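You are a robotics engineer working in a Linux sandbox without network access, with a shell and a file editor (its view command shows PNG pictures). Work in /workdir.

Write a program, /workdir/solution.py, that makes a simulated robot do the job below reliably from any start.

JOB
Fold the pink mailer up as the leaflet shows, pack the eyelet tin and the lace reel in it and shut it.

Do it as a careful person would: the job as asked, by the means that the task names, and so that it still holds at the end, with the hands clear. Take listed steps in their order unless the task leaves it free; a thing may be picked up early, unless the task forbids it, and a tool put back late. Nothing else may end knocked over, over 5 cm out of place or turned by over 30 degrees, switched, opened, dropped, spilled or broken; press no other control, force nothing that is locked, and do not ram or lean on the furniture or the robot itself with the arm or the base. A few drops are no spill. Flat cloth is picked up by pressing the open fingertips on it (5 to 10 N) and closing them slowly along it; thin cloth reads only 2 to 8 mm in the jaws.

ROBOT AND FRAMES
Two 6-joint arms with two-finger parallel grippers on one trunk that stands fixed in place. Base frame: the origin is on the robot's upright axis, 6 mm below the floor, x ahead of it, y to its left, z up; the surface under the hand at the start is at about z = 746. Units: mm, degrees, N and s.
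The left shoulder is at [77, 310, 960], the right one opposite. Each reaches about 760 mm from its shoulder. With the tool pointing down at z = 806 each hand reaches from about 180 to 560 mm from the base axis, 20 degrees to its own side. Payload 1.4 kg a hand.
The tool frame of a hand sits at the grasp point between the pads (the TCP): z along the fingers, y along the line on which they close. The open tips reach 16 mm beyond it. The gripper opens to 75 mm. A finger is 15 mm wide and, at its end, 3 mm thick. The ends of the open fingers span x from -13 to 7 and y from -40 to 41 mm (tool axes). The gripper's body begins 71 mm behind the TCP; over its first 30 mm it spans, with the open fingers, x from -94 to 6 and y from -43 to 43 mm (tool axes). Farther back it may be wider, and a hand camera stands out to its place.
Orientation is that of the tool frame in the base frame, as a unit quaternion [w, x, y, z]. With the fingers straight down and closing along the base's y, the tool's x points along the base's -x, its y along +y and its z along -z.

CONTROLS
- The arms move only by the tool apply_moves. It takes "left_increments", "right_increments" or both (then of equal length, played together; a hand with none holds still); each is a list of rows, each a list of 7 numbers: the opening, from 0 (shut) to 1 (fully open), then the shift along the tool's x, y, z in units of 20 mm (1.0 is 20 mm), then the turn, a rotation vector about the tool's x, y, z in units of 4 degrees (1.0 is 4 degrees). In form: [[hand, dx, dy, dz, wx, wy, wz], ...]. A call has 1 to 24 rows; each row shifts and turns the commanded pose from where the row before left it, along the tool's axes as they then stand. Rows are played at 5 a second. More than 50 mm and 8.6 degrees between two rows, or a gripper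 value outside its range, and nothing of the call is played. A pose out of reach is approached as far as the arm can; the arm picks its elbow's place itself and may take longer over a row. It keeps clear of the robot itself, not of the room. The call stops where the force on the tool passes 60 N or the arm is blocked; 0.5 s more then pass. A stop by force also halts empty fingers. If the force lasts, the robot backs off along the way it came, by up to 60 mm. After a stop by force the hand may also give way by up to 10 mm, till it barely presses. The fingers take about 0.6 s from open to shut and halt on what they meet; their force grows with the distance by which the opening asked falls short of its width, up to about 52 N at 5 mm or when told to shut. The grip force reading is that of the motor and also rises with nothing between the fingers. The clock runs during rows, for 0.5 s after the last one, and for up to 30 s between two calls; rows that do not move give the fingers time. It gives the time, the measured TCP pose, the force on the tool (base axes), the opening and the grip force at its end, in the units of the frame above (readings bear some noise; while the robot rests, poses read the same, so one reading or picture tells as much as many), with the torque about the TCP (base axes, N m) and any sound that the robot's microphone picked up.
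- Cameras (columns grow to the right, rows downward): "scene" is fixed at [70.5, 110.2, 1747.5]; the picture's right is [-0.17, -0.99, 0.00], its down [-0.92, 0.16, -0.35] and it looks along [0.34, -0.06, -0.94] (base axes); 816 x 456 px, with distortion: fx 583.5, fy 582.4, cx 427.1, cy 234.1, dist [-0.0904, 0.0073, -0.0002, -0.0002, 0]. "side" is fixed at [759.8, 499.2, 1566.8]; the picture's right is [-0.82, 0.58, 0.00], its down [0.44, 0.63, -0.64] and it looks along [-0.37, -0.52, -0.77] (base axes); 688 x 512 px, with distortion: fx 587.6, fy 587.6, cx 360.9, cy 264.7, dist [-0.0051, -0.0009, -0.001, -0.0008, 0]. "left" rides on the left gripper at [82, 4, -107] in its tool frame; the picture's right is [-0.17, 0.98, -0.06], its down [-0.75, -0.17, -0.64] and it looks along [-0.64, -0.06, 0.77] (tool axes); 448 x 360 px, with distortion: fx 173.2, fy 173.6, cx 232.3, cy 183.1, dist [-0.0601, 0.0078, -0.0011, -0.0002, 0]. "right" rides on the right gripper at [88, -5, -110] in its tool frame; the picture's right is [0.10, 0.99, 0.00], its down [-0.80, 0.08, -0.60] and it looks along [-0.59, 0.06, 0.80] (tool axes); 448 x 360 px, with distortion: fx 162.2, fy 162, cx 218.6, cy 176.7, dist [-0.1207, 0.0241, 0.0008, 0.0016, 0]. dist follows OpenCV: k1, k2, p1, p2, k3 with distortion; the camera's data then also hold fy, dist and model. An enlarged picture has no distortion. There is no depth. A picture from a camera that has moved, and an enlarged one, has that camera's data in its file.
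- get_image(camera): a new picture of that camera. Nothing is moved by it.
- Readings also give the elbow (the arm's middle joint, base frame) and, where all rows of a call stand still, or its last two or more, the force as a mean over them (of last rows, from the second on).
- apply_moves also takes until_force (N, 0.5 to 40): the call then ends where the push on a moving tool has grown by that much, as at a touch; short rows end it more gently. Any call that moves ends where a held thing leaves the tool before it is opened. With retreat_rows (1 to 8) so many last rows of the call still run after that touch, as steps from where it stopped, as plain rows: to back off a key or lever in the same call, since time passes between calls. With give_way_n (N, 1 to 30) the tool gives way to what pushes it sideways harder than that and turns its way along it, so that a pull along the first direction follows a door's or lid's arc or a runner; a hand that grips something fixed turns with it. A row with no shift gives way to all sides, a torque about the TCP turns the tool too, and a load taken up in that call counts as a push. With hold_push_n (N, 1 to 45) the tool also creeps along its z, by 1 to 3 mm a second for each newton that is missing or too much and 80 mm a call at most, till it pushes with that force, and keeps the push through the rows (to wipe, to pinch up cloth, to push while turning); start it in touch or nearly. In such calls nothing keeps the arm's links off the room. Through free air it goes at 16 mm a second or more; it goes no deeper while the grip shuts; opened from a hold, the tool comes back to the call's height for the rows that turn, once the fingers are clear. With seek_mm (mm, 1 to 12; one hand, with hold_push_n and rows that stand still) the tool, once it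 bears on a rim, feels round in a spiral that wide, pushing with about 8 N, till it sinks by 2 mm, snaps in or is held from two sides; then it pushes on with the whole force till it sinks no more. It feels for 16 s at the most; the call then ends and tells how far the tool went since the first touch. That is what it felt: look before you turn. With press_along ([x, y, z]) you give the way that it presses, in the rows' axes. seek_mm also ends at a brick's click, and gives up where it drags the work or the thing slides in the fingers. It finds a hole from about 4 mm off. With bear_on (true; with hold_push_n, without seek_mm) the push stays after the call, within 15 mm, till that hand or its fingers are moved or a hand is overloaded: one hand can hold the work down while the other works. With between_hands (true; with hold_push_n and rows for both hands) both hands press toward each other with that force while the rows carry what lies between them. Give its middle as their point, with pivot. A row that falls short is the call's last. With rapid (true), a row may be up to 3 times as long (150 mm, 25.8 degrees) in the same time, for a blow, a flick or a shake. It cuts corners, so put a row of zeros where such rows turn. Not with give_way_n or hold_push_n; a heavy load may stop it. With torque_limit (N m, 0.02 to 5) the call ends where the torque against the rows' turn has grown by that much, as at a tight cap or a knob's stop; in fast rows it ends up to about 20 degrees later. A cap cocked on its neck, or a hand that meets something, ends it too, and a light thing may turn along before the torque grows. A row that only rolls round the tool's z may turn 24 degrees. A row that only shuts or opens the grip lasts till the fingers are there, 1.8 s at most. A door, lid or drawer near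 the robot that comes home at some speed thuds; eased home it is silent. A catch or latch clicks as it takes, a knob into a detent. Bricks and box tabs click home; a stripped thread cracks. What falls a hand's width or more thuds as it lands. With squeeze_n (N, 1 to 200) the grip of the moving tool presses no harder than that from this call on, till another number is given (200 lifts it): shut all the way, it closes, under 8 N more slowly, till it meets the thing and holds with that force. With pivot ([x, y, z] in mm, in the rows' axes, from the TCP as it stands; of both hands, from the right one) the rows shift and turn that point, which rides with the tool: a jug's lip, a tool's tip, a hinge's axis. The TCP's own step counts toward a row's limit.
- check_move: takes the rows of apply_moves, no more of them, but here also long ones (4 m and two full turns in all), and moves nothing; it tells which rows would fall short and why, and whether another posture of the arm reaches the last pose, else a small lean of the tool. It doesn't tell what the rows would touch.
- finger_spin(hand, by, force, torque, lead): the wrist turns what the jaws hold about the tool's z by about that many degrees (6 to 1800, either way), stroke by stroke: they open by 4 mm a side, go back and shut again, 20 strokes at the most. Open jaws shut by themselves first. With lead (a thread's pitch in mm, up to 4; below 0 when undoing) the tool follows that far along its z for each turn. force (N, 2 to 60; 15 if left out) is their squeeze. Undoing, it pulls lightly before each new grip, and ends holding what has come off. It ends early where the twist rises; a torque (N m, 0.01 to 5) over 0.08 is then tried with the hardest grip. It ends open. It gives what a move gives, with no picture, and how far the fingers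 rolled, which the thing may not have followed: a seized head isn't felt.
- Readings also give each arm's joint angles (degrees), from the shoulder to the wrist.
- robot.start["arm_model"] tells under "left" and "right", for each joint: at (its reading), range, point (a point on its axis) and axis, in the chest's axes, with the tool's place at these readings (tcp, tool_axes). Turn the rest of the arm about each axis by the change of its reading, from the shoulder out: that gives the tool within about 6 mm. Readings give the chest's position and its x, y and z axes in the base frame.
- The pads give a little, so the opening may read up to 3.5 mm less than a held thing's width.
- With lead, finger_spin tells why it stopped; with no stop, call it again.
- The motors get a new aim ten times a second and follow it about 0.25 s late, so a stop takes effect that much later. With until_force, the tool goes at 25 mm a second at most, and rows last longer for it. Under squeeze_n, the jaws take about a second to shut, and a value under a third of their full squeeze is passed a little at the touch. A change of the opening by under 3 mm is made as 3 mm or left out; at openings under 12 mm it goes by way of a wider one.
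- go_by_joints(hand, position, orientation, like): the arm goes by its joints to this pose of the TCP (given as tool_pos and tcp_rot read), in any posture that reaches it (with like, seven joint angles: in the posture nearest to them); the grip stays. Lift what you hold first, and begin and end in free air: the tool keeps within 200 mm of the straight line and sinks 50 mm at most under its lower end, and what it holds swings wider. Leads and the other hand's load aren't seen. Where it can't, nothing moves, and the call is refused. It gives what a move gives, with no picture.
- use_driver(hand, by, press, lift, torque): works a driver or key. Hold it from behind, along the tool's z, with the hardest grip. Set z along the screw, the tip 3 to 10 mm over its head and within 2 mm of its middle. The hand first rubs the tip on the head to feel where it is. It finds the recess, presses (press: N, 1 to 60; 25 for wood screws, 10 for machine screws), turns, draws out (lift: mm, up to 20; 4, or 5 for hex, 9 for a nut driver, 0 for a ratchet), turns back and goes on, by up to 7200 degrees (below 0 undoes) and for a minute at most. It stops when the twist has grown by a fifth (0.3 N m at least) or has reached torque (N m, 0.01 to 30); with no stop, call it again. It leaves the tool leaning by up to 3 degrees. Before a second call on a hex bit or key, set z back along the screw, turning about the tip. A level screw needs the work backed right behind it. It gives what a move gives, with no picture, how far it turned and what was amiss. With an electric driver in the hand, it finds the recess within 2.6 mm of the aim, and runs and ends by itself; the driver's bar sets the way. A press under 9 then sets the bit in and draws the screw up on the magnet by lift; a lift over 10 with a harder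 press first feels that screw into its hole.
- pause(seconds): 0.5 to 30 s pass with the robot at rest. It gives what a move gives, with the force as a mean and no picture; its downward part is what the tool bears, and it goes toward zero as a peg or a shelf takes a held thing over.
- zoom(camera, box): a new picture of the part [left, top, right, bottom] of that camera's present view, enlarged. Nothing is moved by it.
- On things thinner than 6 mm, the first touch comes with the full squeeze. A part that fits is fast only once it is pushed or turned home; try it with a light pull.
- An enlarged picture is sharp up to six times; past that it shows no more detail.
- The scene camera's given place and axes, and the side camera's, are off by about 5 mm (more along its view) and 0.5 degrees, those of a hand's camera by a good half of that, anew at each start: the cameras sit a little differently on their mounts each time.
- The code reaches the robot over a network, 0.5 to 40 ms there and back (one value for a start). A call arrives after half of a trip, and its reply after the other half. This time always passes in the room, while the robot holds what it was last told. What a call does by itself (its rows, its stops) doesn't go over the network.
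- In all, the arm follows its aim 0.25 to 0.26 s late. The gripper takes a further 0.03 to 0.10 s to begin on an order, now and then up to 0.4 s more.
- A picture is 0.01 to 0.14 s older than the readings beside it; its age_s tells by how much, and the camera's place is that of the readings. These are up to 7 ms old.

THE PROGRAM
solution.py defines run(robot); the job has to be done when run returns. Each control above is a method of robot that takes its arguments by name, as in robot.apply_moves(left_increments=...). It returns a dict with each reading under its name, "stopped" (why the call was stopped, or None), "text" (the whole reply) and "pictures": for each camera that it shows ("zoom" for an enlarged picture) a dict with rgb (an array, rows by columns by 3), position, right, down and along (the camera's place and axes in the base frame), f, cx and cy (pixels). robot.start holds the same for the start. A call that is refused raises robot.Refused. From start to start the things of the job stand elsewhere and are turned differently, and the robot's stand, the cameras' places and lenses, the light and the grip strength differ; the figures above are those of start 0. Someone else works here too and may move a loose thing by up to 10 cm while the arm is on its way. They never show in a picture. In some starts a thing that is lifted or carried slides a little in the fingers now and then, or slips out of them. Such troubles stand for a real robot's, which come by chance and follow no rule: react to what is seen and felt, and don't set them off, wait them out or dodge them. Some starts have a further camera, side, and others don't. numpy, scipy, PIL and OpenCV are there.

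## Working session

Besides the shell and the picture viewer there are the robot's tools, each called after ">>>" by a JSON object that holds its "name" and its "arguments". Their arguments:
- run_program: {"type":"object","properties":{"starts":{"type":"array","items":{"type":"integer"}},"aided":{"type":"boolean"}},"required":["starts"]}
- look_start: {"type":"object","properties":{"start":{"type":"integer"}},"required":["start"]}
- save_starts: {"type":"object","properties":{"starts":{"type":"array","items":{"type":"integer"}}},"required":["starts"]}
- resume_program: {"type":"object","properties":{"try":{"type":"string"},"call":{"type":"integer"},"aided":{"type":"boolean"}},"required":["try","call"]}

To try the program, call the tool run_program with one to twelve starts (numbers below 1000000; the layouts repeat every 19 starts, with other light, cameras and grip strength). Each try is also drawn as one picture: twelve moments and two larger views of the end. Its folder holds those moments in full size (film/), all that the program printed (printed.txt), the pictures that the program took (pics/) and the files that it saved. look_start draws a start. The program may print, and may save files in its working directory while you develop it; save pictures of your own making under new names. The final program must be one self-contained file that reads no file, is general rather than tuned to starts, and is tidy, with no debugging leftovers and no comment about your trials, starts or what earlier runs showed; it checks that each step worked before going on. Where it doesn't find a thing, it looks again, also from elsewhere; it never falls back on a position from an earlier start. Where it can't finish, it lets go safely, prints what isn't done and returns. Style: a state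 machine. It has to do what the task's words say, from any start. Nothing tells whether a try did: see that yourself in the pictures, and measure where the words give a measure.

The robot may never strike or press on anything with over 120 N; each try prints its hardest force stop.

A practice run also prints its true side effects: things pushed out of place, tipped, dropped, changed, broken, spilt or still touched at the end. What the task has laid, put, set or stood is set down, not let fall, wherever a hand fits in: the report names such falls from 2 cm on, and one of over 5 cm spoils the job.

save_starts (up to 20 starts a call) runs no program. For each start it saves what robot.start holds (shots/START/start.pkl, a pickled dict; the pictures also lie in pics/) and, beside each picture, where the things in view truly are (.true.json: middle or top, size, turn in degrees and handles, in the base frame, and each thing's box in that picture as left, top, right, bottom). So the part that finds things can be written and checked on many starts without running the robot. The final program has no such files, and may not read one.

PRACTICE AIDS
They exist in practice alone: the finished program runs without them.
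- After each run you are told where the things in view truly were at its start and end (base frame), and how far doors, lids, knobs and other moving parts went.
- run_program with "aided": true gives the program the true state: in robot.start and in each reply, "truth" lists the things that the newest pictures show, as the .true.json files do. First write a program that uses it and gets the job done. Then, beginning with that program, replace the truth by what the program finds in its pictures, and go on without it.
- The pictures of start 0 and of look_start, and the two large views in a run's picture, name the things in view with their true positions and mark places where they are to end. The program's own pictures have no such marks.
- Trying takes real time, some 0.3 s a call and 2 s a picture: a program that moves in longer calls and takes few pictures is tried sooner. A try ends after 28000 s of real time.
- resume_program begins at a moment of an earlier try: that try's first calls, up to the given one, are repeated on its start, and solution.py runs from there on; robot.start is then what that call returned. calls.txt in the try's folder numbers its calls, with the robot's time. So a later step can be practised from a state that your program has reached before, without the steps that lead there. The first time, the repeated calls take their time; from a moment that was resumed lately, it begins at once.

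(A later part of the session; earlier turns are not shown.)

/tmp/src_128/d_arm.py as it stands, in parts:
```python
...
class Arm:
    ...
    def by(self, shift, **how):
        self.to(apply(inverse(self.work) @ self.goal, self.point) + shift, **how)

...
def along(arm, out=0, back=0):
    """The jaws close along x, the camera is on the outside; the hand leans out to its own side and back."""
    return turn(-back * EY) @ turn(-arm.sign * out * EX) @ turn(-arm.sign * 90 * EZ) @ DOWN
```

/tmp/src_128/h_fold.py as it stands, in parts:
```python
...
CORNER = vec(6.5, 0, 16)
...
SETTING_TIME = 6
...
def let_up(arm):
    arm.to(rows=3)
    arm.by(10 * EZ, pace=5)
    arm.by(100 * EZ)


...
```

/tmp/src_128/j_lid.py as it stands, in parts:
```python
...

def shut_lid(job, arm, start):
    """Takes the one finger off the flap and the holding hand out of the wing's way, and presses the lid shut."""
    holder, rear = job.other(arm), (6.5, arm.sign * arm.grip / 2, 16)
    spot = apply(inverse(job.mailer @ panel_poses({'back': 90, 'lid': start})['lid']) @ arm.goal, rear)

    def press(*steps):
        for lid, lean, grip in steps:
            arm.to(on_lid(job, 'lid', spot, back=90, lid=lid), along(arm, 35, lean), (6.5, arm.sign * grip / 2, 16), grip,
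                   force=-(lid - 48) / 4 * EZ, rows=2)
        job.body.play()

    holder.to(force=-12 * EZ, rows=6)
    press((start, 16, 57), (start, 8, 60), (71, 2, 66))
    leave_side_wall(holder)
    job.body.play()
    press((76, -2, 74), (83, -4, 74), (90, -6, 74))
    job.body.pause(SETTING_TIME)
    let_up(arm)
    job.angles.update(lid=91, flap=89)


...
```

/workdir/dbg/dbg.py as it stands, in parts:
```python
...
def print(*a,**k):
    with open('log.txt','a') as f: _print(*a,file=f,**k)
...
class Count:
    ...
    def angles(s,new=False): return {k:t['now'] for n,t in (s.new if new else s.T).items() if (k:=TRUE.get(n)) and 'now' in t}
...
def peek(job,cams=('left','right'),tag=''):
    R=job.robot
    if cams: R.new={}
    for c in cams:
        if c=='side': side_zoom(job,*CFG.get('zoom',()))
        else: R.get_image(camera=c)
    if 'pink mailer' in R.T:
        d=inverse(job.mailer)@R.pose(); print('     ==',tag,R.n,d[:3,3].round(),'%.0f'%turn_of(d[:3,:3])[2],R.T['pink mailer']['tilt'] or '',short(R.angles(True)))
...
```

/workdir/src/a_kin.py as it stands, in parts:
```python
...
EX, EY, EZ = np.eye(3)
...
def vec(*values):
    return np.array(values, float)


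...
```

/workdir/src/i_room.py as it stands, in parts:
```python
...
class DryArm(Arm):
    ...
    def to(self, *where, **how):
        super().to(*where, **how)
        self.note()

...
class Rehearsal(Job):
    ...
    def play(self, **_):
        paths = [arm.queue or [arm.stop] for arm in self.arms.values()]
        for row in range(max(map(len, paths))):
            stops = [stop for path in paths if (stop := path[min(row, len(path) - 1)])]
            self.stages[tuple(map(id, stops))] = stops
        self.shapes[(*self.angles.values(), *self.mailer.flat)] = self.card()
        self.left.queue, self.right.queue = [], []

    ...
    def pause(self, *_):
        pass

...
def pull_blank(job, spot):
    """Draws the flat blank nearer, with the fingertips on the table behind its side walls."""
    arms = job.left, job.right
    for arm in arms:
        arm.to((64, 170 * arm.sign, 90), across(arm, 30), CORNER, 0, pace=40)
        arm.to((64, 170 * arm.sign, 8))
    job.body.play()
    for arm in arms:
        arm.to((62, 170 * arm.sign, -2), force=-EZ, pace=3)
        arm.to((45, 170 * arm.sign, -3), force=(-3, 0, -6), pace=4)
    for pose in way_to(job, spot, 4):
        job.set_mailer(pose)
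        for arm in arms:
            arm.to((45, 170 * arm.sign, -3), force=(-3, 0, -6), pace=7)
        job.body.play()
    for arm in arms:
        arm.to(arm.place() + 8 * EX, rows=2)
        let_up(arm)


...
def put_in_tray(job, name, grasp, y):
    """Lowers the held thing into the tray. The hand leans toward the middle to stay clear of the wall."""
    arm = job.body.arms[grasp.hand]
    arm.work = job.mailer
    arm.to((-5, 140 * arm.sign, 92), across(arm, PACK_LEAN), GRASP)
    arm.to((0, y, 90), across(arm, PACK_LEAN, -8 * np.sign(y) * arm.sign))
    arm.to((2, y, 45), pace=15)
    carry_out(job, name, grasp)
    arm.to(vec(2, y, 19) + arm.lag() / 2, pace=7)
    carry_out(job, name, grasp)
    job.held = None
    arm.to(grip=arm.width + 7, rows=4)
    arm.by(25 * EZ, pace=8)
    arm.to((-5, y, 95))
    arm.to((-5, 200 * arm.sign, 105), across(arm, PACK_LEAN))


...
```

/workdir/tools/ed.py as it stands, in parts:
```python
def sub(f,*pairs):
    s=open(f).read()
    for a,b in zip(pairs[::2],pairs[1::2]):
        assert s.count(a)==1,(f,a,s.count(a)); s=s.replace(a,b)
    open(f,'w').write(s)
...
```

```bash
cd /workdir && python3 - <<'EOF'
exec(open('/workdir/tools/ed.py').read())
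sub('src/j_lid.py','''def shut_lid(job, arm, start):''','''def ease_off_lid(arm):
    """Queues lifting the fingers so slowly that the lid gains no swing."""
    arm.to(rows=5)
    arm.by(21 * EZ, pace=1)
    arm.by(90 * EZ)


def shut_lid(job, arm, start):''','''    job.body.pause(SETTING_TIME)
    let_up(arm)
    job.angles.update(lid=91, flap=89)''','''    job.body.pause(SETTING_TIME)
    ease_off_lid(arm)
    job.angles.update(lid=91, flap=89)''','''    let_up(arm)
    job.angles['lid'] = 91''','''    ease_off_lid(arm)
    job.angles['lid'] = 91''')
sub('src/i_room.py','arm.to((2, y, 45), pace=15)','arm.to((4, y, 45), pace=15)','arm.to(vec(2, y, 19)','arm.to(vec(4, y, 19)')
EOF
cat > x/endpeek.py <<'EOF'
_work=work
def work(job):
    _work(job); arm=job.left
    arm.to((-20, 100, 130), along(arm, 20), CORNER, 60, pace=40); job.body.play(); peek(job,['side','left'],'end')
EOF
N=0 sh mk.sh "exact=('lid','flap','front','back'),fresh=0" "130:232:492" x/endpeek.py; sed -n '/^class Arm/,$p' src/d_arm.py
```

```text
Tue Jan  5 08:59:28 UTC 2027
class Arm:
    """One arm, its calibration and the moves that are queued for it."""

    def __init__(self, hand, start):
        self.hand, self.sign = hand, SIGN[hand]
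        self.errors, self.stand = np.zeros((4, 6)), np.eye(4)
        self.read = self.commanded = self.aim = self.goal = reading(start, hand)
        self.mount = inverse(self.read) @ camera_pose(start['pictures'][hand])
        self.width = self.grip = min(start[hand + '_gripper_width'], 75)
        self.q, self.lead = joints_for(hand, self.read)[0], np.zeros(6)
        self.work, self.point, self.force = np.eye(4), TIP, NO_FORCE
        self.queue = []

    def joints(self):
        """The joint readings and the causes of their errors."""
        q = joints_for(self.hand, self.read)[0]
        return q, error_causes(self.hand, q, joints_for(self.hand, self.commanded)[0] - q)

    def pose(self):
        q, causes = self.joints()
        return self.stand @ chain(self.hand, q + (self.errors * causes).sum(0))[0]

    def place(self):
        """Where the tool's working point is, in the frame of the work."""
        return apply(inverse(self.work) @ self.pose(), self.point)

    def lag(self):
        return apply(inverse(self.work) @ self.goal, self.point) - self.place()

    def joints_at(self, pose):
        """Joint angles for a pose, and how far they and their readings stay inside their limits."""
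        q, room = joints_for(self.hand, inverse(self.stand) @ pose)
        return q, min(room, *(q - self.errors[0] - JOINT_LOW), *(JOINT_HIGH - q + self.errors[0]))

    def holds(self, least, most):
        return least < self.width < most

    def balls(self, q):
        middles, radii = arm_balls(self.hand, q)
        return apply(self.stand, middles), radii

    def joints_near(self, pose):
        """Joint angles for a pose; at the end of its reach the hand leans a little toward the shoulder."""
        tip = apply(pose, self.point)
        axis = unit(np.cross(tip - (60, 300 * self.sign, 0), EZ))
        for lean in np.arange(0, 12, 0.5):
            q, room = self.joints_at(about(tip, lean * axis) @ pose)
            if room > 0:
                return q
        raise Trouble(f'the {self.hand} arm does not reach')

    def to(self, place=None, rotation=None, point=None, grip=None, force=NO_FORCE, pace=25, swing=7, rows=1):
        """Queues a straight move of the working point in the frame of the work, pushing with a force at its end."""
        self.point = self.point if point is None else vec(*point)
        self.grip = self.grip if grip is None else grip
        now = inverse(self.work) @ self.goal
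        place = apply(now, self.point) if place is None else vec(*place)
        rotation = now[:3, :3] if rotation is None else rotation
        first, last = self.goal, self.work @ frame(rotation, place - rotation @ self.point)
        before, after = self.force, self.work[:3, :3] @ vec(*force)
        count = max(rows, rows_between(first, last, pace, swing))
        for share in np.arange(1, count + 1) / count:
            self.add(blend(first, last, share, self.point), before + share * (after - before), pace >= 40 and share < 1)

    def by(self, shift, **how):
        self.to(apply(inverse(self.work) @ self.goal, self.point) + shift, **how)

    def read_joints(self, q):
        """What the joints read where they truly have these angles, and the torques of the arm's weight."""
        causes = error_causes(self.hand, q)
        return q - (self.errors * causes).sum(0), causes[1]

    def yielding(self, q, point, force):
        """How far the soft joints give way when a point of the tool pushes with a force."""
        pose, places, axes = chain(self.hand, q)
        return np.degrees(joint_torques(places, axes, apply(pose, point), force) / STIFFNESS)

    def add(self, goal, force, on_the_way):
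        """Queues the command under which the arm comes to a pose and pushes there. A mere way may bend round the chest."""
        q, weight = self.read_joints(self.joints_near(goal))
        friction = FRICTION + 0.055 * abs(weight)
        self.lead = np.clip(self.lead + 8 * (q - self.q), -friction, friction)
        for share in (1, 0.8, 0.6, 0.3, 0):
            aim = q + self.lead + self.yielding(q, self.point, force * (share, share, 1)) - DROOP * weight
            aim = np.clip(aim, JOINT_LOW + 0.5, JOINT_HIGH - 0.5)
            if chest_gap(arm_balls(self.hand, aim, self.grip)) > CHEST_ROOM:
                self.goal, self.force, self.q = goal, force, q
                self.queue.append((chain(self.hand, aim)[0], self.grip, q))
                return
        if not on_the_way:
            raise Trouble(f'the {self.hand} hand would come too near the chest')
        self.add(frame(origin=(4, 0, 4)) @ goal, force, True)

    def row(self, aim, grip):
        step = inverse(self.commanded) @ aim
        self.commanded = aim
        return [float(np.clip(grip / 75, 0, 1)), *step[:3, 3] / 20, *turn_of(step[:3, :3]) / 4]


class Body:
    """Both arms and the calls that move them."""

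    def __init__(self, robot):
        self.robot = robot
        self.arms = {hand: Arm(hand, robot.start) for hand in HANDS}
        self.left, self.right = self.arms.values()
        self.news = ''

    def take(self, reply):
        self.news += reply['text']
        for hand, arm in self.arms.items():
            arm.read, arm.width = reading(reply, hand), reply[hand + '_gripper_width']

    def pause(self, seconds):
        self.take(self.robot.pause(seconds=seconds))

    def check_apart(self):
        paths = [[arm.balls(2 * q - arm.read_joints(q)[0]) for *_, q in arm.queue or [(arm.q,)]] for arm in self.arms.values()]
        for row in range(max(map(len, paths))):
            if arm_gap(*(path[min(row, len(path) - 1)] for path in paths)) < -4:
                raise Trouble('the arms would meet')

    def play(self, loaded=False, **options):
        """Plays the queued moves of both arms together, and goes on where card slipped or an arm fell a little short."""
        self.check_apart()
        shortfall = 0
        while self.left.queue or self.right.queue:
            moving = [arm for arm in self.arms.values() if arm.queue]
            rows, steps = {arm.hand: [] for arm in moving}, []
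            for step in range(max(len(arm.queue) for arm in moving)):
                targets = [(arm, arm.commanded, *arm.queue[min(step, len(arm.queue) - 1)][:2]) for arm in moving]
                count = max(1, *(rows_between(first, last, 45, 8.4) for _, first, last, _ in targets))
                if len(steps) + count > 24:
                    break
                steps += [step] * count
                for arm, first, last, grip in targets:
                    rows[arm.hand] += [arm.row(blend(first, last, (k + 1) / count), grip) for k in range(count)]
            reply = self.robot.apply_moves(**{hand + '_increments': rows[hand] for hand in rows}, **options)
            self.take(reply)
            short = re.search(r'out of reach.*short by ([\d.]+) mm', reply['text'])
            stop = re.search(r'row (\d+)', reply['stopped'] or short and short[0] or '')
            played = steps[min(int(stop[1]), len(steps)) - 1 if stop else -1] + 1
            for arm in moving:
                arm.aim, arm.queue = arm.queue[:played][-1][0], arm.queue[played:]
            if reply['stopped'] or short:
                options = {}
                for arm in self.arms.values():
                    arm.commanded = arm.read if reply['stopped'] else self.settle(arm)
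                    arm.queue = arm.queue or [(arm.aim, arm.grip, arm.q)]
                if reply['stopped'] and (loaded or 'left the tool' not in reply['stopped']):
                    raise Trouble(reply['stopped'])
                shortfall += float(short[1]) + 3 if short else 0
                if shortfall > 40:
                    raise Trouble('an arm falls short of its aim')

    def settle(self, arm):
        """Makes the pose where a hand is its commanded one, and gives that."""
        pose = arm.read
        x, y, z, w = Rotation.from_matrix(pose[:3, :3]).as_quat()
        try:
            self.take(self.robot.go_by_joints(hand=arm.hand, position=pose[:3, 3].tolist(), orientation=[w, x, y, z]))
        except self.robot.Refused:
            return arm.aim
        return pose

    def forget_moves(self):
        for arm in self.arms.values():
            arm.queue, arm.goal, arm.force, arm.q = [], arm.pose(), NO_FORCE, arm.joints()[0]


def sin(degrees):
    return np.sin(np.radians(degrees))


def cos(degrees):
    return np.cos(np.radians(degrees))


def across(arm, back=0, out=0):
    """The jaws close along y, the camera is toward the robot; the hand leans back and out to its own side."""
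    return turn(-arm.sign * out * EX) @ turn(-back * EY) @ DOWN


def along(arm, out=0, back=0):
    """The jaws close along x, the camera is on the outside; the hand leans out to its own side and back."""
    return turn(-back * EY) @ turn(-arm.sign * out * EX) @ turn(-arm.sign * 90 * EZ) @ DOWN
```

>>> {"name": "resume_program", "arguments": {"try": "130_start232", "call": 492, "aided": true}}

```text
start 232: the program ran to its end; ended at 1085 s after 34 calls; force stops 0; side effects: none; picture: runs/132_start232/film.png
truly, at the start (base frame, mm): pink mailer middle [436.0, -11.0, 743.0], turned -81.0 degrees; eyelet tin middle [687.0, 296.0, 750.0], turned -120.0 degrees; pink mailer inside top [440.0, -11.0, 745.0], turned -81.0 degrees; lace reel middle [616.0, -177.0, 751.0], turned -180.0 degrees; yellow baby t-shirt middle [452.0, -408.0, 763.0], its own corners (two of the hem, then the upper outer ends) [[387.0, -483.0, 743.0], [438.0, -472.0, 763.0], [541.0, -493.0, 745.0], [421.0, -313.0, 743.0]], the middle of its top edge [537.0, -442.0, 750.0], 26% lying open; spacer strip middle [440.0, 521.0, 754.0], turned -3.0 degrees; spacer strip middle [437.0, 474.0, 744.0], turned -3.0 degrees; spacer strip middle [443.0, 569.0, 754.0], turned -3.0 degrees; board rest middle [422.0, 603.0, 747.0], turned 20.0 degrees; book page middle [461.0, 335.0, 755.0], turned -114.0 degrees; spacer strip middle [446.0, 617.0, 753.0], turned -4.0 degrees; spacer strip middle [448.0, 665.0, 751.0], turned -4.0 degrees; board rest middle [502.0, 316.0, 746.0], turned -114.0 degrees; book page middle [543.0, 298.0, 755.0], turned -114.0 degrees; thumb nut middle [582.0, 389.0, 748.0], turned 45.0 degrees; pink mailer right inner wall middle [463.0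, -185.0, 743.0], turned to -0.0 degrees (shut 90.0, open 0.0)
truly, at the end (base frame, mm): pink mailer middle [383.0, -32.0, 743.0], turned -89.0 degrees; eyelet tin middle [370.0, -6.0, 753.0], turned 179.0 degrees; pink mailer inside top [387.0, -32.0, 745.0], turned -89.0 degrees; lace reel middle [376.0, -62.0, 754.0], turned 169.0 degrees; pink mailer left wall top middle [382.0, 43.0, 804.0], turned to 94.1 degrees (shut 90.0, open 0.0); pink mailer left lid wing middle [383.0, 33.0, 782.0], turned to 94.6 degrees (shut 90.0, open 0.0); pink mailer left outer wall middle [382.0, 46.0, 774.0], turned to 89.6 degrees (shut 90.0, open 0.0); pink mailer left inner wall middle [382.0, 39.0, 774.0], turned to 85.3 degrees (shut 90.0, open 0.0); pink mailer left front ear middle [354.0, 42.0, 772.0], turned to 90.0 degrees (shut 90.0, open 0.0); pink mailer left back ear middle [409.0, 43.0, 772.0], turned to 90.0 degrees (shut 90.0, open 0.0); pink mailer lid middle [384.0, -32.0, 804.0], turned to 88.9 degrees (shut 90.0, open 0.0); pink mailer tuck flap middle [337.0, -33.0, 777.0], turned to 90.7 degrees (shut 90.0, open 0.0); pink mailer front wall middle [334.0, -33.0, 773.0], turned to 89.2 degrees (shut 90.0, open 0.0); pink mailer back wall middle [432.0, -31.0, 774.0], turned to 91.1 degrees (shut 90.0, open 0.0); yellow baby t-shirt middle [452.0, -408.0, 763.0], its own corners (two of the hem, then the upper outer ends) [[387.0, -483.0, 743.0], [438.0, -472.0, 763.0], [541.0, -493.0, 745.0], [421.0, -313.0, 743.0]], the middle of its top edge [537.0, -442.0, 750.0], 26% lying open; pink mailer right wall top middle [385.0, -108.0, 804.0], turned to 87.3 degrees (shut 90.0, open 0.0)
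truly, parts that move: pink mailer right inner wall turns from 90 (shut) to 0 (open) degrees: -0 at the start, -0 to 107.2 on the way, 92 at the end; pink mailer left inner wall turns from 90 (shut) to 0 (open) degrees: -0 at the start, -0 to 108.6 on the way, 85.3 at the end; pink mailer left wall top turns from 90 (shut) to 0 (open) degrees: -0 at the start, -0.1 to 95.1 on the way, 94.1 at the end; pink mailer left outer wall turns from 90 (shut) to 0 (open) degrees: -0 at the start, -0 to 91 on the way, 89.6 at the end; pink mailer left back ear turns from 90 (shut) to 0 (open) degrees: 0 at the start, 0 to 172 on the way, 90 at the end; pink mailer left front ear turns from 90 (shut) to 0 (open) degrees: -0 at the start, -10.6 to 172 on the way, 90 at the end; pink mailer left lid wing turns from 90 (shut) to 0 (open) degrees: 0 at the start, -1 to 165 on the way, 94.6 at the end; pink mailer back wall turns from 90 (shut) to 0 (open) degrees: -0 at the start, -0.1 to 91.3 on the way, 91.1 at the end
left: [] front=89.2 back=91.1 lid=88.9 flap=90.7 lfe=90 lbe=90 lw=95 lo=90 lt=94 li=85 rfe=90 rbe=90 rw=95 ro=90 rt=87 ri=92
```

```bash
cd /workdir && cat src/*.py > solution.py; sed -E 's/ [lr][fb]e=[0-9]+//g; s/ [lr][oti]=[0-9]+//g' runs/132_*/log.txt | cut -c1-200
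```

```text
MARK 492 shut the lid t=1015
  see 515 (377,-32,1) lid=86.5 flap=101.8 TRUE rw=95
  thing 515 reel 0.91 [ 519. -280.] -1 err [ 149. -219.]
  thing 515  tin 0.76 [620. 239.] 38 err [255. 243.]
MARK 515 press the lid home t=1060
  see 523 (377,-31,1) lid=85.4 TRUE
The mailer is folded, packed and shut.
     == end 526 [0. 0. 0.] -0  front=89.2 back=91.1 lid=88.9 flap=90.7 lw=95
MARK 526 end t=1085
```

```bash
cd /workdir && cat src/*.py > solution.py && python3 -B -c "import solution;print('ok')" && grep -c -E "CFG|pickle" solution.py; cp solution.py v/solution_133.py
```

```text
ok
0
```

>>> {"name": "run_program", "arguments": {"starts": [240,241,242,243,244,245,246,247,248,249,250,251], "aided": false}}

```text
start 240: the program ran to its end; ended at 1156 s after 494 calls; force stops 0; side effects: none; picture: runs/133_start240/film.png
truly, at the start (base frame, mm): pink mailer middle [338.0, -62.0, 732.0], turned -134.0 degrees; eyelet tin middle [591.0, 62.0, 738.0], turned 179.0 degrees; pink mailer inside top [341.0, -65.0, 733.0], turned -134.0 degrees; lace reel middle [296.0, -293.0, 740.0], turned -140.0 degrees; spacer strip middle [371.0, 462.0, 739.0], turned 16.0 degrees; spacer strip middle [399.0, 409.0, 739.0], turned -16.0 degrees; spacer strip middle [387.0, 364.0, 732.0], turned -15.0 degrees; pink mailer right back ear middle [328.0, -185.0, 732.0], turned to 0.0 degrees (shut 90.0, open 0.0); spacer strip middle [423.0, 499.0, 743.0], turned -15.0 degrees; pink mailer right lid wing middle [390.0, -235.0, 732.0], turned to 0.0 degrees (shut 90.0, open 0.0); book page middle [379.0, 266.0, 744.0], turned -105.0 degrees; pink mailer right wall top middle [239.0, -165.0, 732.0], turned to -0.0 degrees (shut 90.0,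 open 0.0); board rest middle [416.0, 516.0, 736.0], turned 18.0 degrees; pink mailer right inner wall middle [217.0, -189.0, 732.0], turned to -0.0 degrees (shut 90.0, open 0.0); pink mailer right outer wall middle [263.0, -141.0, 732.0], turned to -0.0 degrees (shut 90.0, open 0.0); spacer strip middle [406.0, 566.0, 743.0], turned -47.0 degrees
truly, at the end (base frame, mm): pink mailer middle [386.0, -55.0, 732.0], turned -88.0 degrees; eyelet tin middle [386.0, -40.0, 741.0], turned 180.0 degrees; pink mailer inside top [390.0, -55.0, 733.0], turned -88.0 degrees; lace reel middle [391.0, -90.0, 743.0], turned -178.0 degrees; book page middle [462.0, 260.0, 744.0], turned -132.0 degrees; board rest middle [430.0, 289.0, 735.0], turned -132.0 degrees; pink mailer right lid wing middle [416.0, -117.0, 840.0], turned to 98.9 degrees (shut 90.0, open 0.0); pink mailer right wall top middle [389.0, -130.0, 793.0], turned to 87.0 degrees (shut 90.0, open 0.0); book page middle [384.0, 321.0, 744.0], turned -116.0 degrees; pink mailer left lid wing middle [410.0, 12.0, 840.0], turned to 91.8 degrees (shut 90.0, open 0.0); pink mailer right outer wall middle [389.0, -133.0, 763.0], turned to 89.6 degrees (shut 90.0, open 0.0); thumb nut middle [552.0, 201.0, 736.0], turned 52.0 degrees; pink mailer right back ear middle [416.0, -129.0, 761.0], turned to 89.5 degrees (shut 90.0, open 0.0); pink mailer right inner wall middle [389.0, -126.0, 764.0], turned to 92.3 degrees (shut 90.0, open 0.0); pink mailer left wall top middle [382.0, 20.0, 793.0], turned to 94.9 degrees (shut 90.0, open 0.0); pink mailer right front ear middle [361.0, -131.0, 761.0], turned to 89.6 degrees (shut 90.0, open 0.0)
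truly, parts that move: pink mailer right back ear turns from 90 (shut) to 0 (open) degrees: 0 at the start, 0 to 172 on the way, 89.5 at the end; pink mailer right lid wing turns from 90 (shut) to 0 (open) degrees: 0 at the start, 0 to 169 on the way, 98.9 at the end; pink mailer right wall top turns from 90 (shut) to 0 (open) degrees: -0 at the start, -0 to 98.7 on the way, 87 at the end; pink mailer right inner wall turns from 90 (shut) to 0 (open) degrees: -0 at the start, -0 to 110.1 on the way, 92.3 at the end; pink mailer right outer wall turns from 90 (shut) to 0 (open) degrees: -0 at the start, -0 to 90.7 on the way, 89.6 at the end; pink mailer left inner wall turns from 90 (shut) to 0 (open) degrees: -0 at the start, -0 to 109.5 on the way, 84.5 at the end; pink mailer left wall top turns from 90 (shut) to 0 (open) degrees: -0 at the start, -0 to 95.2 on the way, 94.9 at the end; pink mailer left outer wall turns from 90 (shut) to 0 (open) degrees: -0 at the start, -0 to 91.5 on the way, 89.6 at the end
shut the lid: the card does not give way to the right finger
shut the lid: the left fingers slipped off the side wall
shift the mailer: the left fingers missed the card
shut the lid: the left fingers slipped off the side wall
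shut the lid: the left fingers slipped off the side wall
shut the lid: the left fingers slipped off the side wall
Not done: shut the lid, press the lid home, make the lid stay down

start 241: the program ran to its end; ended at 1097 s after 496 calls; force stops 0; side effects: none; picture: runs/133_start241/film.png
truly, at the start (base frame, mm): pink mailer middle [290.0, 125.0, 746.0], turned -91.0 degrees; eyelet tin middle [420.0, -139.0, 753.0], turned 141.0 degrees; pink mailer inside top [294.0, 125.0, 748.0], turned -91.0 degrees; lace reel middle [412.0, 330.0, 754.0], turned 23.0 degrees; pink mailer right wall top middle [287.0, -18.0, 746.0], turned to -0.0 degrees (shut 90.0, open 0.0); pink mailer right inner wall middle [286.0, -51.0, 746.0], turned to -0.0 degrees (shut 90.0, open 0.0); pink mailer right outer wall middle [287.0, 16.0, 746.0], turned to -0.0 degrees (shut 90.0, open 0.0); pink mailer right front ear middle [210.0, 30.0, 746.0], turned to -0.0 degrees (shut 90.0, open 0.0); pink mailer right back ear middle [366.0, 27.0, 746.0], turned to 0.0 degrees (shut 90.0, open 0.0); pink mailer left inner wall middle [294.0, 300.0, 746.0], turned to -0.0 degrees (shut 90.0, open 0.0); pink mailer left wall top middle [293.0, 267.0, 746.0], turned to -0.0 degrees (shut 90.0, open 0.0); pink mailer front wall middle [211.0, 127.0, 746.0], turned to 0.0 degrees (shut 90.0, open 0.0); pink mailer left outer wall middle [293.0, 234.0, 746.0], turned to -0.0 degrees (shut 90.0, open 0.0); pink mailer back wall middle [370.0, 123.0, 746.0], turned to -0.0 degrees (shut 90.0, open 0.0); book page middle [276.0, 426.0, 758.0], turned -85.0 degrees; pink mailer left back ear middle [370.0, 219.0, 746.0], turned to 0.0 degrees (shut 90.0, open 0.0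)
truly, at the end (base frame, mm): pink mailer middle [368.0, -2.0, 746.0], turned -90.0 degrees; eyelet tin middle [368.0, -37.0, 756.0], turned -177.0 degrees; pink mailer inside top [372.0, -2.0, 748.0], turned -90.0 degrees; lace reel middle [363.0, 24.0, 757.0], turned 12.0 degrees; yellow baby t-shirt middle [426.0, -325.0, 766.0], its own corners (two of the hem, then the upper outer ends) [[384.0, -416.0, 746.0], [429.0, -391.0, 766.0], [535.0, -382.0, 748.0], [369.0, -243.0, 746.0]], the middle of its top edge [517.0, -335.0, 753.0], 26% lying open; pink mailer left wall top middle [368.0, 73.0, 807.0], turned to 94.8 degrees (shut 90.0, open 0.0); pink mailer right wall top middle [369.0, -77.0, 807.0], turned to 88.3 degrees (shut 90.0, open 0.0); pink mailer left outer wall middle [368.0, 76.0, 777.0], turned to 89.6 degrees (shut 90.0, open 0.0); pink mailer right outer wall middle [369.0, -81.0, 777.0], turned to 89.6 degrees (shut 90.0, open 0.0); pink mailer left back ear middle [395.0, 73.0, 775.0], turned to 89.5 degrees (shut 90.0, open 0.0); pink mailer right back ear middle [396.0, -77.0, 775.0], turned to 90.0 degrees (shut 90.0, open 0.0); pink mailer left inner wall middle [368.0, 69.0, 777.0], turned to 84.5 degrees (shut 90.0, open 0.0); pink mailer right inner wall middle [369.0, -74.0, 778.0], turned to 91.0 degrees (shut 90.0, open 0.0); pink mailer left lid wing middle [369.0, 62.0, 785.0], turned to 96.0 degrees (shut 90.0, open 0.0); pink mailer right lid wing middle [369.0, -67.0, 785.0], turned to 95.7 degrees (shut 90.0, open 0.0); pink mailer left front ear middle [340.0, 73.0, 775.0], turned to 89.4 degrees (shut 90.0, open 0.0)
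truly, parts that move: pink mailer right wall top turns from 90 (shut) to 0 (open) degrees: -0 at the start, -0 to 98.7 on the way, 88.3 at the end; pink mailer right inner wall turns from 90 (shut) to 0 (open) degrees: -0 at the start, -0 to 109.1 on the way, 91 at the end; pink mailer right outer wall turns from 90 (shut) to 0 (open) degrees: -0 at the start, -0 to 90.7 on the way, 89.6 at the end; pink mailer right front ear turns from 90 (shut) to 0 (open) degrees: -0 at the start, -19 to 172 on the way, 90 at the end; pink mailer right back ear turns from 90 (shut) to 0 (open) degrees: 0 at the start, 0 to 172 on the way, 90 at the end; pink mailer left inner wall turns from 90 (shut) to 0 (open) degrees: -0 at the start, -0 to 109 on the way, 84.5 at the end; pink mailer left wall top turns from 90 (shut) to 0 (open) degrees: -0 at the start, -0 to 95.1 on the way, 94.8 at the end; pink mailer front wall turns from 90 (shut) to 0 (open) degrees: 0 at the start, 0 to 143.2 on the way, 89.3 at the end
The mailer is folded, packed and shut. Its right tab gave no click.

start 242: the program ran to its end; ended at 1053 s after 483 calls; force stops 0; side effects: none; picture: runs/133_start242/film.png
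truly, at the start (base frame, mm): pink mailer middle [324.0, 67.0, 738.0], turned -96.0 degrees; eyelet tin middle [473.0, -219.0, 746.0], turned -71.0 degrees; pink mailer inside top [328.0, 66.0, 740.0], turned -96.0 degrees; lace reel middle [494.0, 256.0, 745.0], turned 87.0 degrees; pink mailer left inner wall middle [343.0, 242.0, 738.0], turned to -0.0 degrees (shut 90.0, open 0.0); book page middle [323.0, 317.0, 750.0], turned -87.0 degrees; pink mailer left wall top middle [340.0, 209.0, 738.0], turned to -0.0 degrees (shut 90.0, open 0.0); pink mailer left outer wall middle [336.0, 175.0, 738.0], turned to -0.0 degrees (shut 90.0, open 0.0); board rest middle [277.0, 315.0, 742.0], turned -87.0 degrees; pink mailer left back ear middle [412.0, 154.0, 738.0], turned to 0.0 degrees (shut 90.0, open 0.0); book page middle [230.0, 313.0, 750.0], turned -87.0 degrees; pink mailer left front ear middle [257.0, 171.0, 738.0], turned to -0.0 degrees (shut 90.0, open 0.0); thumb nut middle [391.0, 406.0, 743.0], turned 110.0 degrees; rose button middle [485.0, 363.0, 745.0], turned 158.0 degrees; pink mailer right wall top middle [308.0, -75.0, 738.0], turned to -0.0 degrees (shut 90.0, open 0.0); pink mailer right outer wall middle [312.0, -41.0, 738.0], turned to -0.0 degrees (shut 90.0, open 0.0)
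truly, at the end (base frame, mm): pink mailer middle [380.0, -34.0, 738.0], turned -89.0 degrees; eyelet tin middle [378.0, -65.0, 749.0], turned -177.0 degrees; pink mailer inside top [384.0, -34.0, 740.0], turned -89.0 degrees; lace reel middle [380.0, -9.0, 748.0], turned 111.0 degrees; pink mailer left wall top middle [379.0, 41.0, 799.0], turned to 94.7 degrees (shut 90.0, open 0.0); pink mailer right wall top middle [381.0, -109.0, 800.0], turned to 86.7 degrees (shut 90.0, open 0.0); book page middle [324.0, 317.0, 750.0], turned -87.0 degrees; pink mailer left outer wall middle [379.0, 44.0, 769.0], turned to 89.6 degrees (shut 90.0, open 0.0); pink mailer left back ear middle [406.0, 41.0, 767.0], turned to 89.5 degrees (shut 90.0, open 0.0); pink mailer left inner wall middle [379.0, 37.0, 769.0], turned to 84.6 degrees (shut 90.0, open 0.0); pink mailer right outer wall middle [381.0, -113.0, 769.0], turned to 89.6 degrees (shut 90.0, open 0.0); pink mailer left lid wing middle [381.0, 31.0, 775.0], turned to 95.3 degrees (shut 90.0, open 0.0); pink mailer right back ear middle [408.0, -109.0, 767.0], turned to 89.7 degrees (shut 90.0, open 0.0); yellow baby t-shirt middle [420.0, -442.0, 758.0], its own corners (two of the hem, then the upper outer ends) [[376.0, -532.0, 738.0], [422.0, -508.0, 759.0], [527.0, -502.0, 740.0], [366.0, -359.0, 738.0]], the middle of its top edge [511.0, -454.0, 745.0], 26% lying open; pink mailer left front ear middle [351.0, 41.0, 768.0], turned to 89.5 degrees (shut 90.0, open 0.0); pink mailer right inner wall middle [381.0, -106.0, 770.0], turned to 92.6 degrees (shut 90.0, open 0.0)
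truly, parts that move: pink mailer left inner wall turns from 90 (shut) to 0 (open) degrees: -0 at the start, -0 to 109.2 on the way, 84.6 at the end; pink mailer left wall top turns from 90 (shut) to 0 (open) degrees: -0 at the start, -0 to 95.5 on the way, 94.7 at the end; pink mailer left outer wall turns from 90 (shut) to 0 (open) degrees: -0 at the start, -0 to 91.7 on the way, 89.6 at the end; pink mailer left back ear turns from 90 (shut) to 0 (open) degrees: 0 at the start, 0 to 172 on the way, 89.5 at the end; pink mailer left front ear turns from 90 (shut) to 0 (open) degrees: -0 at the start, -17.8 to 172 on the way, 89.5 at the end; pink mailer right wall top turns from 90 (shut) to 0 (open) degrees: -0 at the start, -0 to 99 on the way, 86.7 at the end; pink mailer right outer wall turns from 90 (shut) to 0 (open) degrees: -0 at the start, -0 to 90.7 on the way, 89.6 at the end; pink mailer left lid wing turns from 90 (shut) to 0 (open) degrees: 0 at the start, -1.4 to 166.4 on the way, 95.3 at the end
pack the lace reel: the lace reel is not where it lay
The mailer is folded, packed and shut.

start 243: the program ran to its end; ended at 1052 s after 476 calls; force stops 0; side effects: none; picture: runs/133_start243/film.png
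truly, at the start (base frame, mm): pink mailer middle [438.0, 26.0, 746.0], turned -141.0 degrees; eyelet tin middle [664.0, 92.0, 753.0], turned -6.0 degrees; pink mailer inside top [440.0, 23.0, 748.0], turned -141.0 degrees; lace reel middle [388.0, -167.0, 753.0], turned 140.0 degrees; pink mailer right inner wall middle [301.0, -85.0, 746.0], turned to -0.0 degrees (shut 90.0, open 0.0); pink mailer right wall top middle [327.0, -64.0, 746.0], turned to -0.0 degrees (shut 90.0, open 0.0); pink mailer right outer wall middle [353.0, -43.0, 746.0], turned to -0.0 degrees (shut 90.0, open 0.0); pink mailer right back ear middle [412.0, -95.0, 746.0], turned to 0.0 degrees (shut 90.0, open 0.0); pink mailer right front ear middle [314.0, 26.0, 746.0], turned to -0.0 degrees (shut 90.0, open 0.0); pink mailer right lid wing middle [468.0, -152.0, 746.0], turned to 0.0 degrees (shut 90.0, open 0.0); pink mailer front wall middle [388.0, 88.0, 746.0], turned to 0.0 degrees (shut 90.0, open 0.0); pink mailer back wall middle [488.0, -36.0, 746.0], turned to -0.0 degrees (shut 90.0, open 0.0); book page middle [408.0, 289.0, 758.0], turned -114.0 degrees; pink mailer left front ear middle [463.0, 148.0, 746.0], turned to -0.0 degrees (shut 90.0, open 0.0); board rest middle [450.0, 271.0, 749.0], turned -114.0 degrees; pink mailer lid middle [537.0, -96.0, 746.0], turned to -0.0 degrees (shut 90.0, open 0.0)
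truly, at the end (base frame, mm): pink mailer middle [374.0, -29.0, 746.0], turned -94.0 degrees; eyelet tin middle [376.0, -2.0, 756.0], turned -10.0 degrees; pink mailer inside top [378.0, -29.0, 748.0], turned -94.0 degrees; lace reel middle [373.0, -60.0, 756.0], turned 116.0 degrees; book page middle [408.0, 289.0, 758.0], turned -114.0 degrees; board rest middle [450.0, 271.0, 749.0], turned -114.0 degrees; book page middle [491.0, 252.0, 758.0], turned -114.0 degrees; pink mailer left wall top middle [380.0, 46.0, 807.0], turned to 94.8 degrees (shut 90.0, open 0.0); pink mailer right wall top middle [369.0, -104.0, 807.0], turned to 86.2 degrees (shut 90.0, open 0.0); pink mailer left outer wall middle [380.0, 49.0, 777.0], turned to 89.6 degrees (shut 90.0, open 0.0); pink mailer left back ear middle [407.0, 44.0, 775.0], turned to 89.4 degrees (shut 90.0, open 0.0); pink mailer left inner wall middle [380.0, 42.0, 777.0], turned to 84.5 degrees (shut 90.0, open 0.0); pink mailer left front ear middle [352.0, 48.0, 775.0], turned to 89.4 degrees (shut 90.0, open 0.0); pink mailer right back ear middle [396.0, -106.0, 775.0], turned to 90.0 degrees (shut 90.0, open 0.0); pink mailer right outer wall middle [368.0, -107.0, 777.0], turned to 89.6 degrees (shut 90.0, open 0.0); pink mailer left lid wing middle [381.0, 35.0, 783.0], turned to 96.5 degrees (shut 90.0, open 0.0)
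truly, parts that move: pink mailer right inner wall turns from 90 (shut) to 0 (open) degrees: -0 at the start, -0 to 108.1 on the way, 93.1 at the end; pink mailer right wall top turns from 90 (shut) to 0 (open) degrees: -0 at the start, -0 to 98.7 on the way, 86.2 at the end; pink mailer right outer wall turns from 90 (shut) to 0 (open) degrees: -0 at the start, -0 to 90.7 on the way, 89.6 at the end; pink mailer right back ear turns from 90 (shut) to 0 (open) degrees: 0 at the start, 0 to 172 on the way, 90 at the end; pink mailer right front ear turns from 90 (shut) to 0 (open) degrees: -0 at the start, -15.9 to 172 on the way, 90 at the end; pink mailer right lid wing turns from 90 (shut) to 0 (open) degrees: 0 at the start, -0.4 to 166.3 on the way, 98.4 at the end; pink mailer front wall turns from 90 (shut) to 0 (open) degrees: 0 at the start, 0 to 142.1 on the way, 89.2 at the end; pink mailer back wall turns from 90 (shut) to 0 (open) degrees: -0 at the start, -0 to 91.3 on the way, 91.2 at the end
The mailer is folded, packed and shut.

start 244: the program ran to its end; ended at 1051 s after 471 calls; force stops 0; side effects: none; picture: runs/133_start244/film.png
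truly, at the start (base frame, mm): pink mailer middle [435.0, -28.0, 736.0], turned -73.0 degrees; eyelet tin middle [622.0, 224.0, 742.0], turned -160.0 degrees; pink mailer inside top [439.0, -27.0, 737.0], turned -73.0 degrees; lace reel middle [619.0, -188.0, 744.0], turned 49.0 degrees; spacer strip middle [303.0, 453.0, 746.0], turned 18.0 degrees; spacer strip middle [298.0, 478.0, 746.0], turned 11.0 degrees; spacer strip middle [294.0, 517.0, 746.0], turned 0.0 degrees; board rest middle [281.0, 533.0, 739.0], turned 11.0 degrees; book page middle [301.0, 338.0, 748.0], turned -135.0 degrees; spacer strip middle [272.0, 580.0, 746.0], turned 11.0 degrees; spacer strip middle [264.0, 627.0, 746.0], turned 11.0 degrees; board rest middle [334.0, 304.0, 739.0], turned -135.0 degrees; thumb nut middle [444.0, 424.0, 740.0], turned 156.0 degrees; book back board middle [424.0, 560.0, 758.0], turned -79.0 degrees; book page middle [367.0, 270.0, 748.0], turned -135.0 degrees; thumb nut middle [507.0, 417.0, 740.0], turned 72.0 degrees
truly, at the end (base frame, mm): pink mailer middle [388.0, -29.0, 736.0], turned -90.0 degrees; eyelet tin middle [390.0, 0.0, 745.0], turned 175.0 degrees; pink mailer inside top [392.0, -29.0, 737.0], turned -90.0 degrees; lace reel middle [388.0, -58.0, 747.0], turned 44.0 degrees; book page middle [367.0, 270.0, 748.0], turned -135.0 degrees; board rest middle [334.0, 304.0, 739.0], turned -135.0 degrees; pink mailer right wall top middle [388.0, -104.0, 797.0], turned to 87.4 degrees (shut 90.0, open 0.0); pink mailer left wall top middle [388.0, 46.0, 797.0], turned to 87.2 degrees (shut 90.0, open 0.0); pink mailer right outer wall middle [388.0, -107.0, 766.0], turned to 89.5 degrees (shut 90.0, open 0.0); pink mailer left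 outer wall middle [388.0, 50.0, 766.0], turned to 89.6 degrees (shut 90.0, open 0.0); pink mailer right back ear middle [415.0, -104.0, 764.0], turned to 89.4 degrees (shut 90.0, open 0.0); pink mailer left back ear middle [415.0, 46.0, 764.0], turned to 90.0 degrees (shut 90.0, open 0.0); pink mailer right inner wall middle [388.0, -100.0, 767.0], turned to 91.9 degrees (shut 90.0, open 0.0); pink mailer left inner wall middle [388.0, 42.0, 767.0], turned to 92.1 degrees (shut 90.0, open 0.0); pink mailer right lid wing middle [390.0, -93.0, 772.0], turned to 97.9 degrees (shut 90.0, open 0.0); pink mailer right front ear middle [360.0, -104.0, 765.0], turned to 89.4 degrees (shut 90.0, open 0.0)
truly, parts that move: pink mailer left inner wall turns from 90 (shut) to 0 (open) degrees: -0 at the start, -0 to 110.1 on the way, 92.1 at the end; pink mailer left wall top turns from 90 (shut) to 0 (open) degrees: -0 at the start, -0.1 to 94.5 on the way, 87.2 at the end; pink mailer left outer wall turns from 90 (shut) to 0 (open) degrees: -0 at the start, -0 to 90.9 on the way, 89.6 at the end; pink mailer left back ear turns from 90 (shut) to 0 (open) degrees: 0 at the start, 0 to 172 on the way, 90 at the end; pink mailer left front ear turns from 90 (shut) to 0 (open) degrees: -0 at the start, -20.6 to 172 on the way, 90 at the end; pink mailer left lid wing turns from 90 (shut) to 0 (open) degrees: 0 at the start, -1.4 to 171.9 on the way, 99.8 at the end; pink mailer back wall turns from 90 (shut) to 0 (open) degrees: -0 at the start, -0 to 91.3 on the way, 91.3 at the end; pink mailer front wall turns from 90 (shut) to 0 (open) degrees: 0 at the start, 0 to 143.8 on the way, 89.2 at the end
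The mailer is folded, packed and shut.

start 245: the program ran to its end; ended at 1032 s after 465 calls; force stops 0; side effects: none; picture: runs/133_start245/film.png
truly, at the start (base frame, mm): pink mailer middle [390.0, 85.0, 742.0], turned -95.0 degrees; eyelet tin middle [589.0, 230.0, 749.0], turned 172.0 degrees; pink mailer inside top [394.0, 85.0, 743.0], turned -95.0 degrees; lace reel middle [491.0, -199.0, 750.0], turned -46.0 degrees; yellow baby t-shirt middle [426.0, -413.0, 762.0], its own corners (two of the hem, then the upper outer ends) [[361.0, -489.0, 742.0], [412.0, -477.0, 762.0], [515.0, -497.0, 743.0], [393.0, -319.0, 741.0]], the middle of its top edge [511.0, -447.0, 749.0], 26% lying open; spacer strip middle [404.0, 564.0, 753.0], turned -3.0 degrees; spacer strip middle [402.0, 521.0, 753.0], turned -3.0 degrees; spacer strip middle [406.0, 606.0, 753.0], turned -3.0 degrees; board rest middle [409.0, 585.0, 746.0], turned 15.0 degrees; spacer strip middle [408.0, 648.0, 753.0], turned -3.0 degrees; spacer strip middle [400.0, 478.0, 747.0], turned -1.0 degrees; book page middle [374.0, 368.0, 754.0], turned -81.0 degrees; board rest middle [420.0, 376.0, 746.0], turned -81.0 degrees; book page middle [467.0, 384.0, 754.0], turned -81.0 degrees; book page middle [474.0, 753.0, 753.0], turned -90.0 degrees; book back board middle [549.0, 557.0, 762.0], turned -93.0 degrees
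truly, at the end (base frame, mm): pink mailer middle [394.0, -9.0, 742.0], turned -91.0 degrees; eyelet tin middle [396.0, 22.0, 752.0], turned 178.0 degrees; pink mailer inside top [398.0, -9.0, 743.0], turned -91.0 degrees; lace reel middle [401.0, -38.0, 753.0], turned -56.0 degrees; pink mailer right wall top middle [393.0, -84.0, 803.0], turned to 87.2 degrees (shut 90.0, open 0.0); pink mailer left wall top middle [396.0, 67.0, 803.0], turned to 86.8 degrees (shut 90.0, open 0.0); book page middle [374.0, 368.0, 754.0], turned -81.0 degrees; board rest middle [420.0, 376.0, 746.0], turned -81.0 degrees; pink mailer right outer wall middle [393.0, -87.0, 773.0], turned to 89.5 degrees (shut 90.0, open 0.0); book page middle [467.0, 384.0, 754.0], turned -81.0 degrees; pink mailer left outer wall middle [396.0, 70.0, 773.0], turned to 89.6 degrees (shut 90.0, open 0.0); yellow baby t-shirt middle [426.0, -413.0, 762.0], its own corners (two of the hem, then the upper outer ends) [[361.0, -489.0, 742.0], [412.0, -477.0, 762.0], [515.0, -497.0, 743.0], [393.0, -319.0, 741.0]], the middle of its top edge [511.0, -447.0, 749.0], 26% lying open; pink mailer right back ear middle [420.0, -84.0, 770.0], turned to 89.4 degrees (shut 90.0, open 0.0); pink mailer left back ear middle [423.0, 66.0, 770.0], turned to 90.1 degrees (shut 90.0, open 0.0); pink mailer right inner wall middle [393.0, -80.0, 774.0], turned to 92.1 degrees (shut 90.0, open 0.0); pink mailer left inner wall middle [396.0, 63.0, 774.0], turned to 92.5 degrees (shut 90.0, open 0.0)
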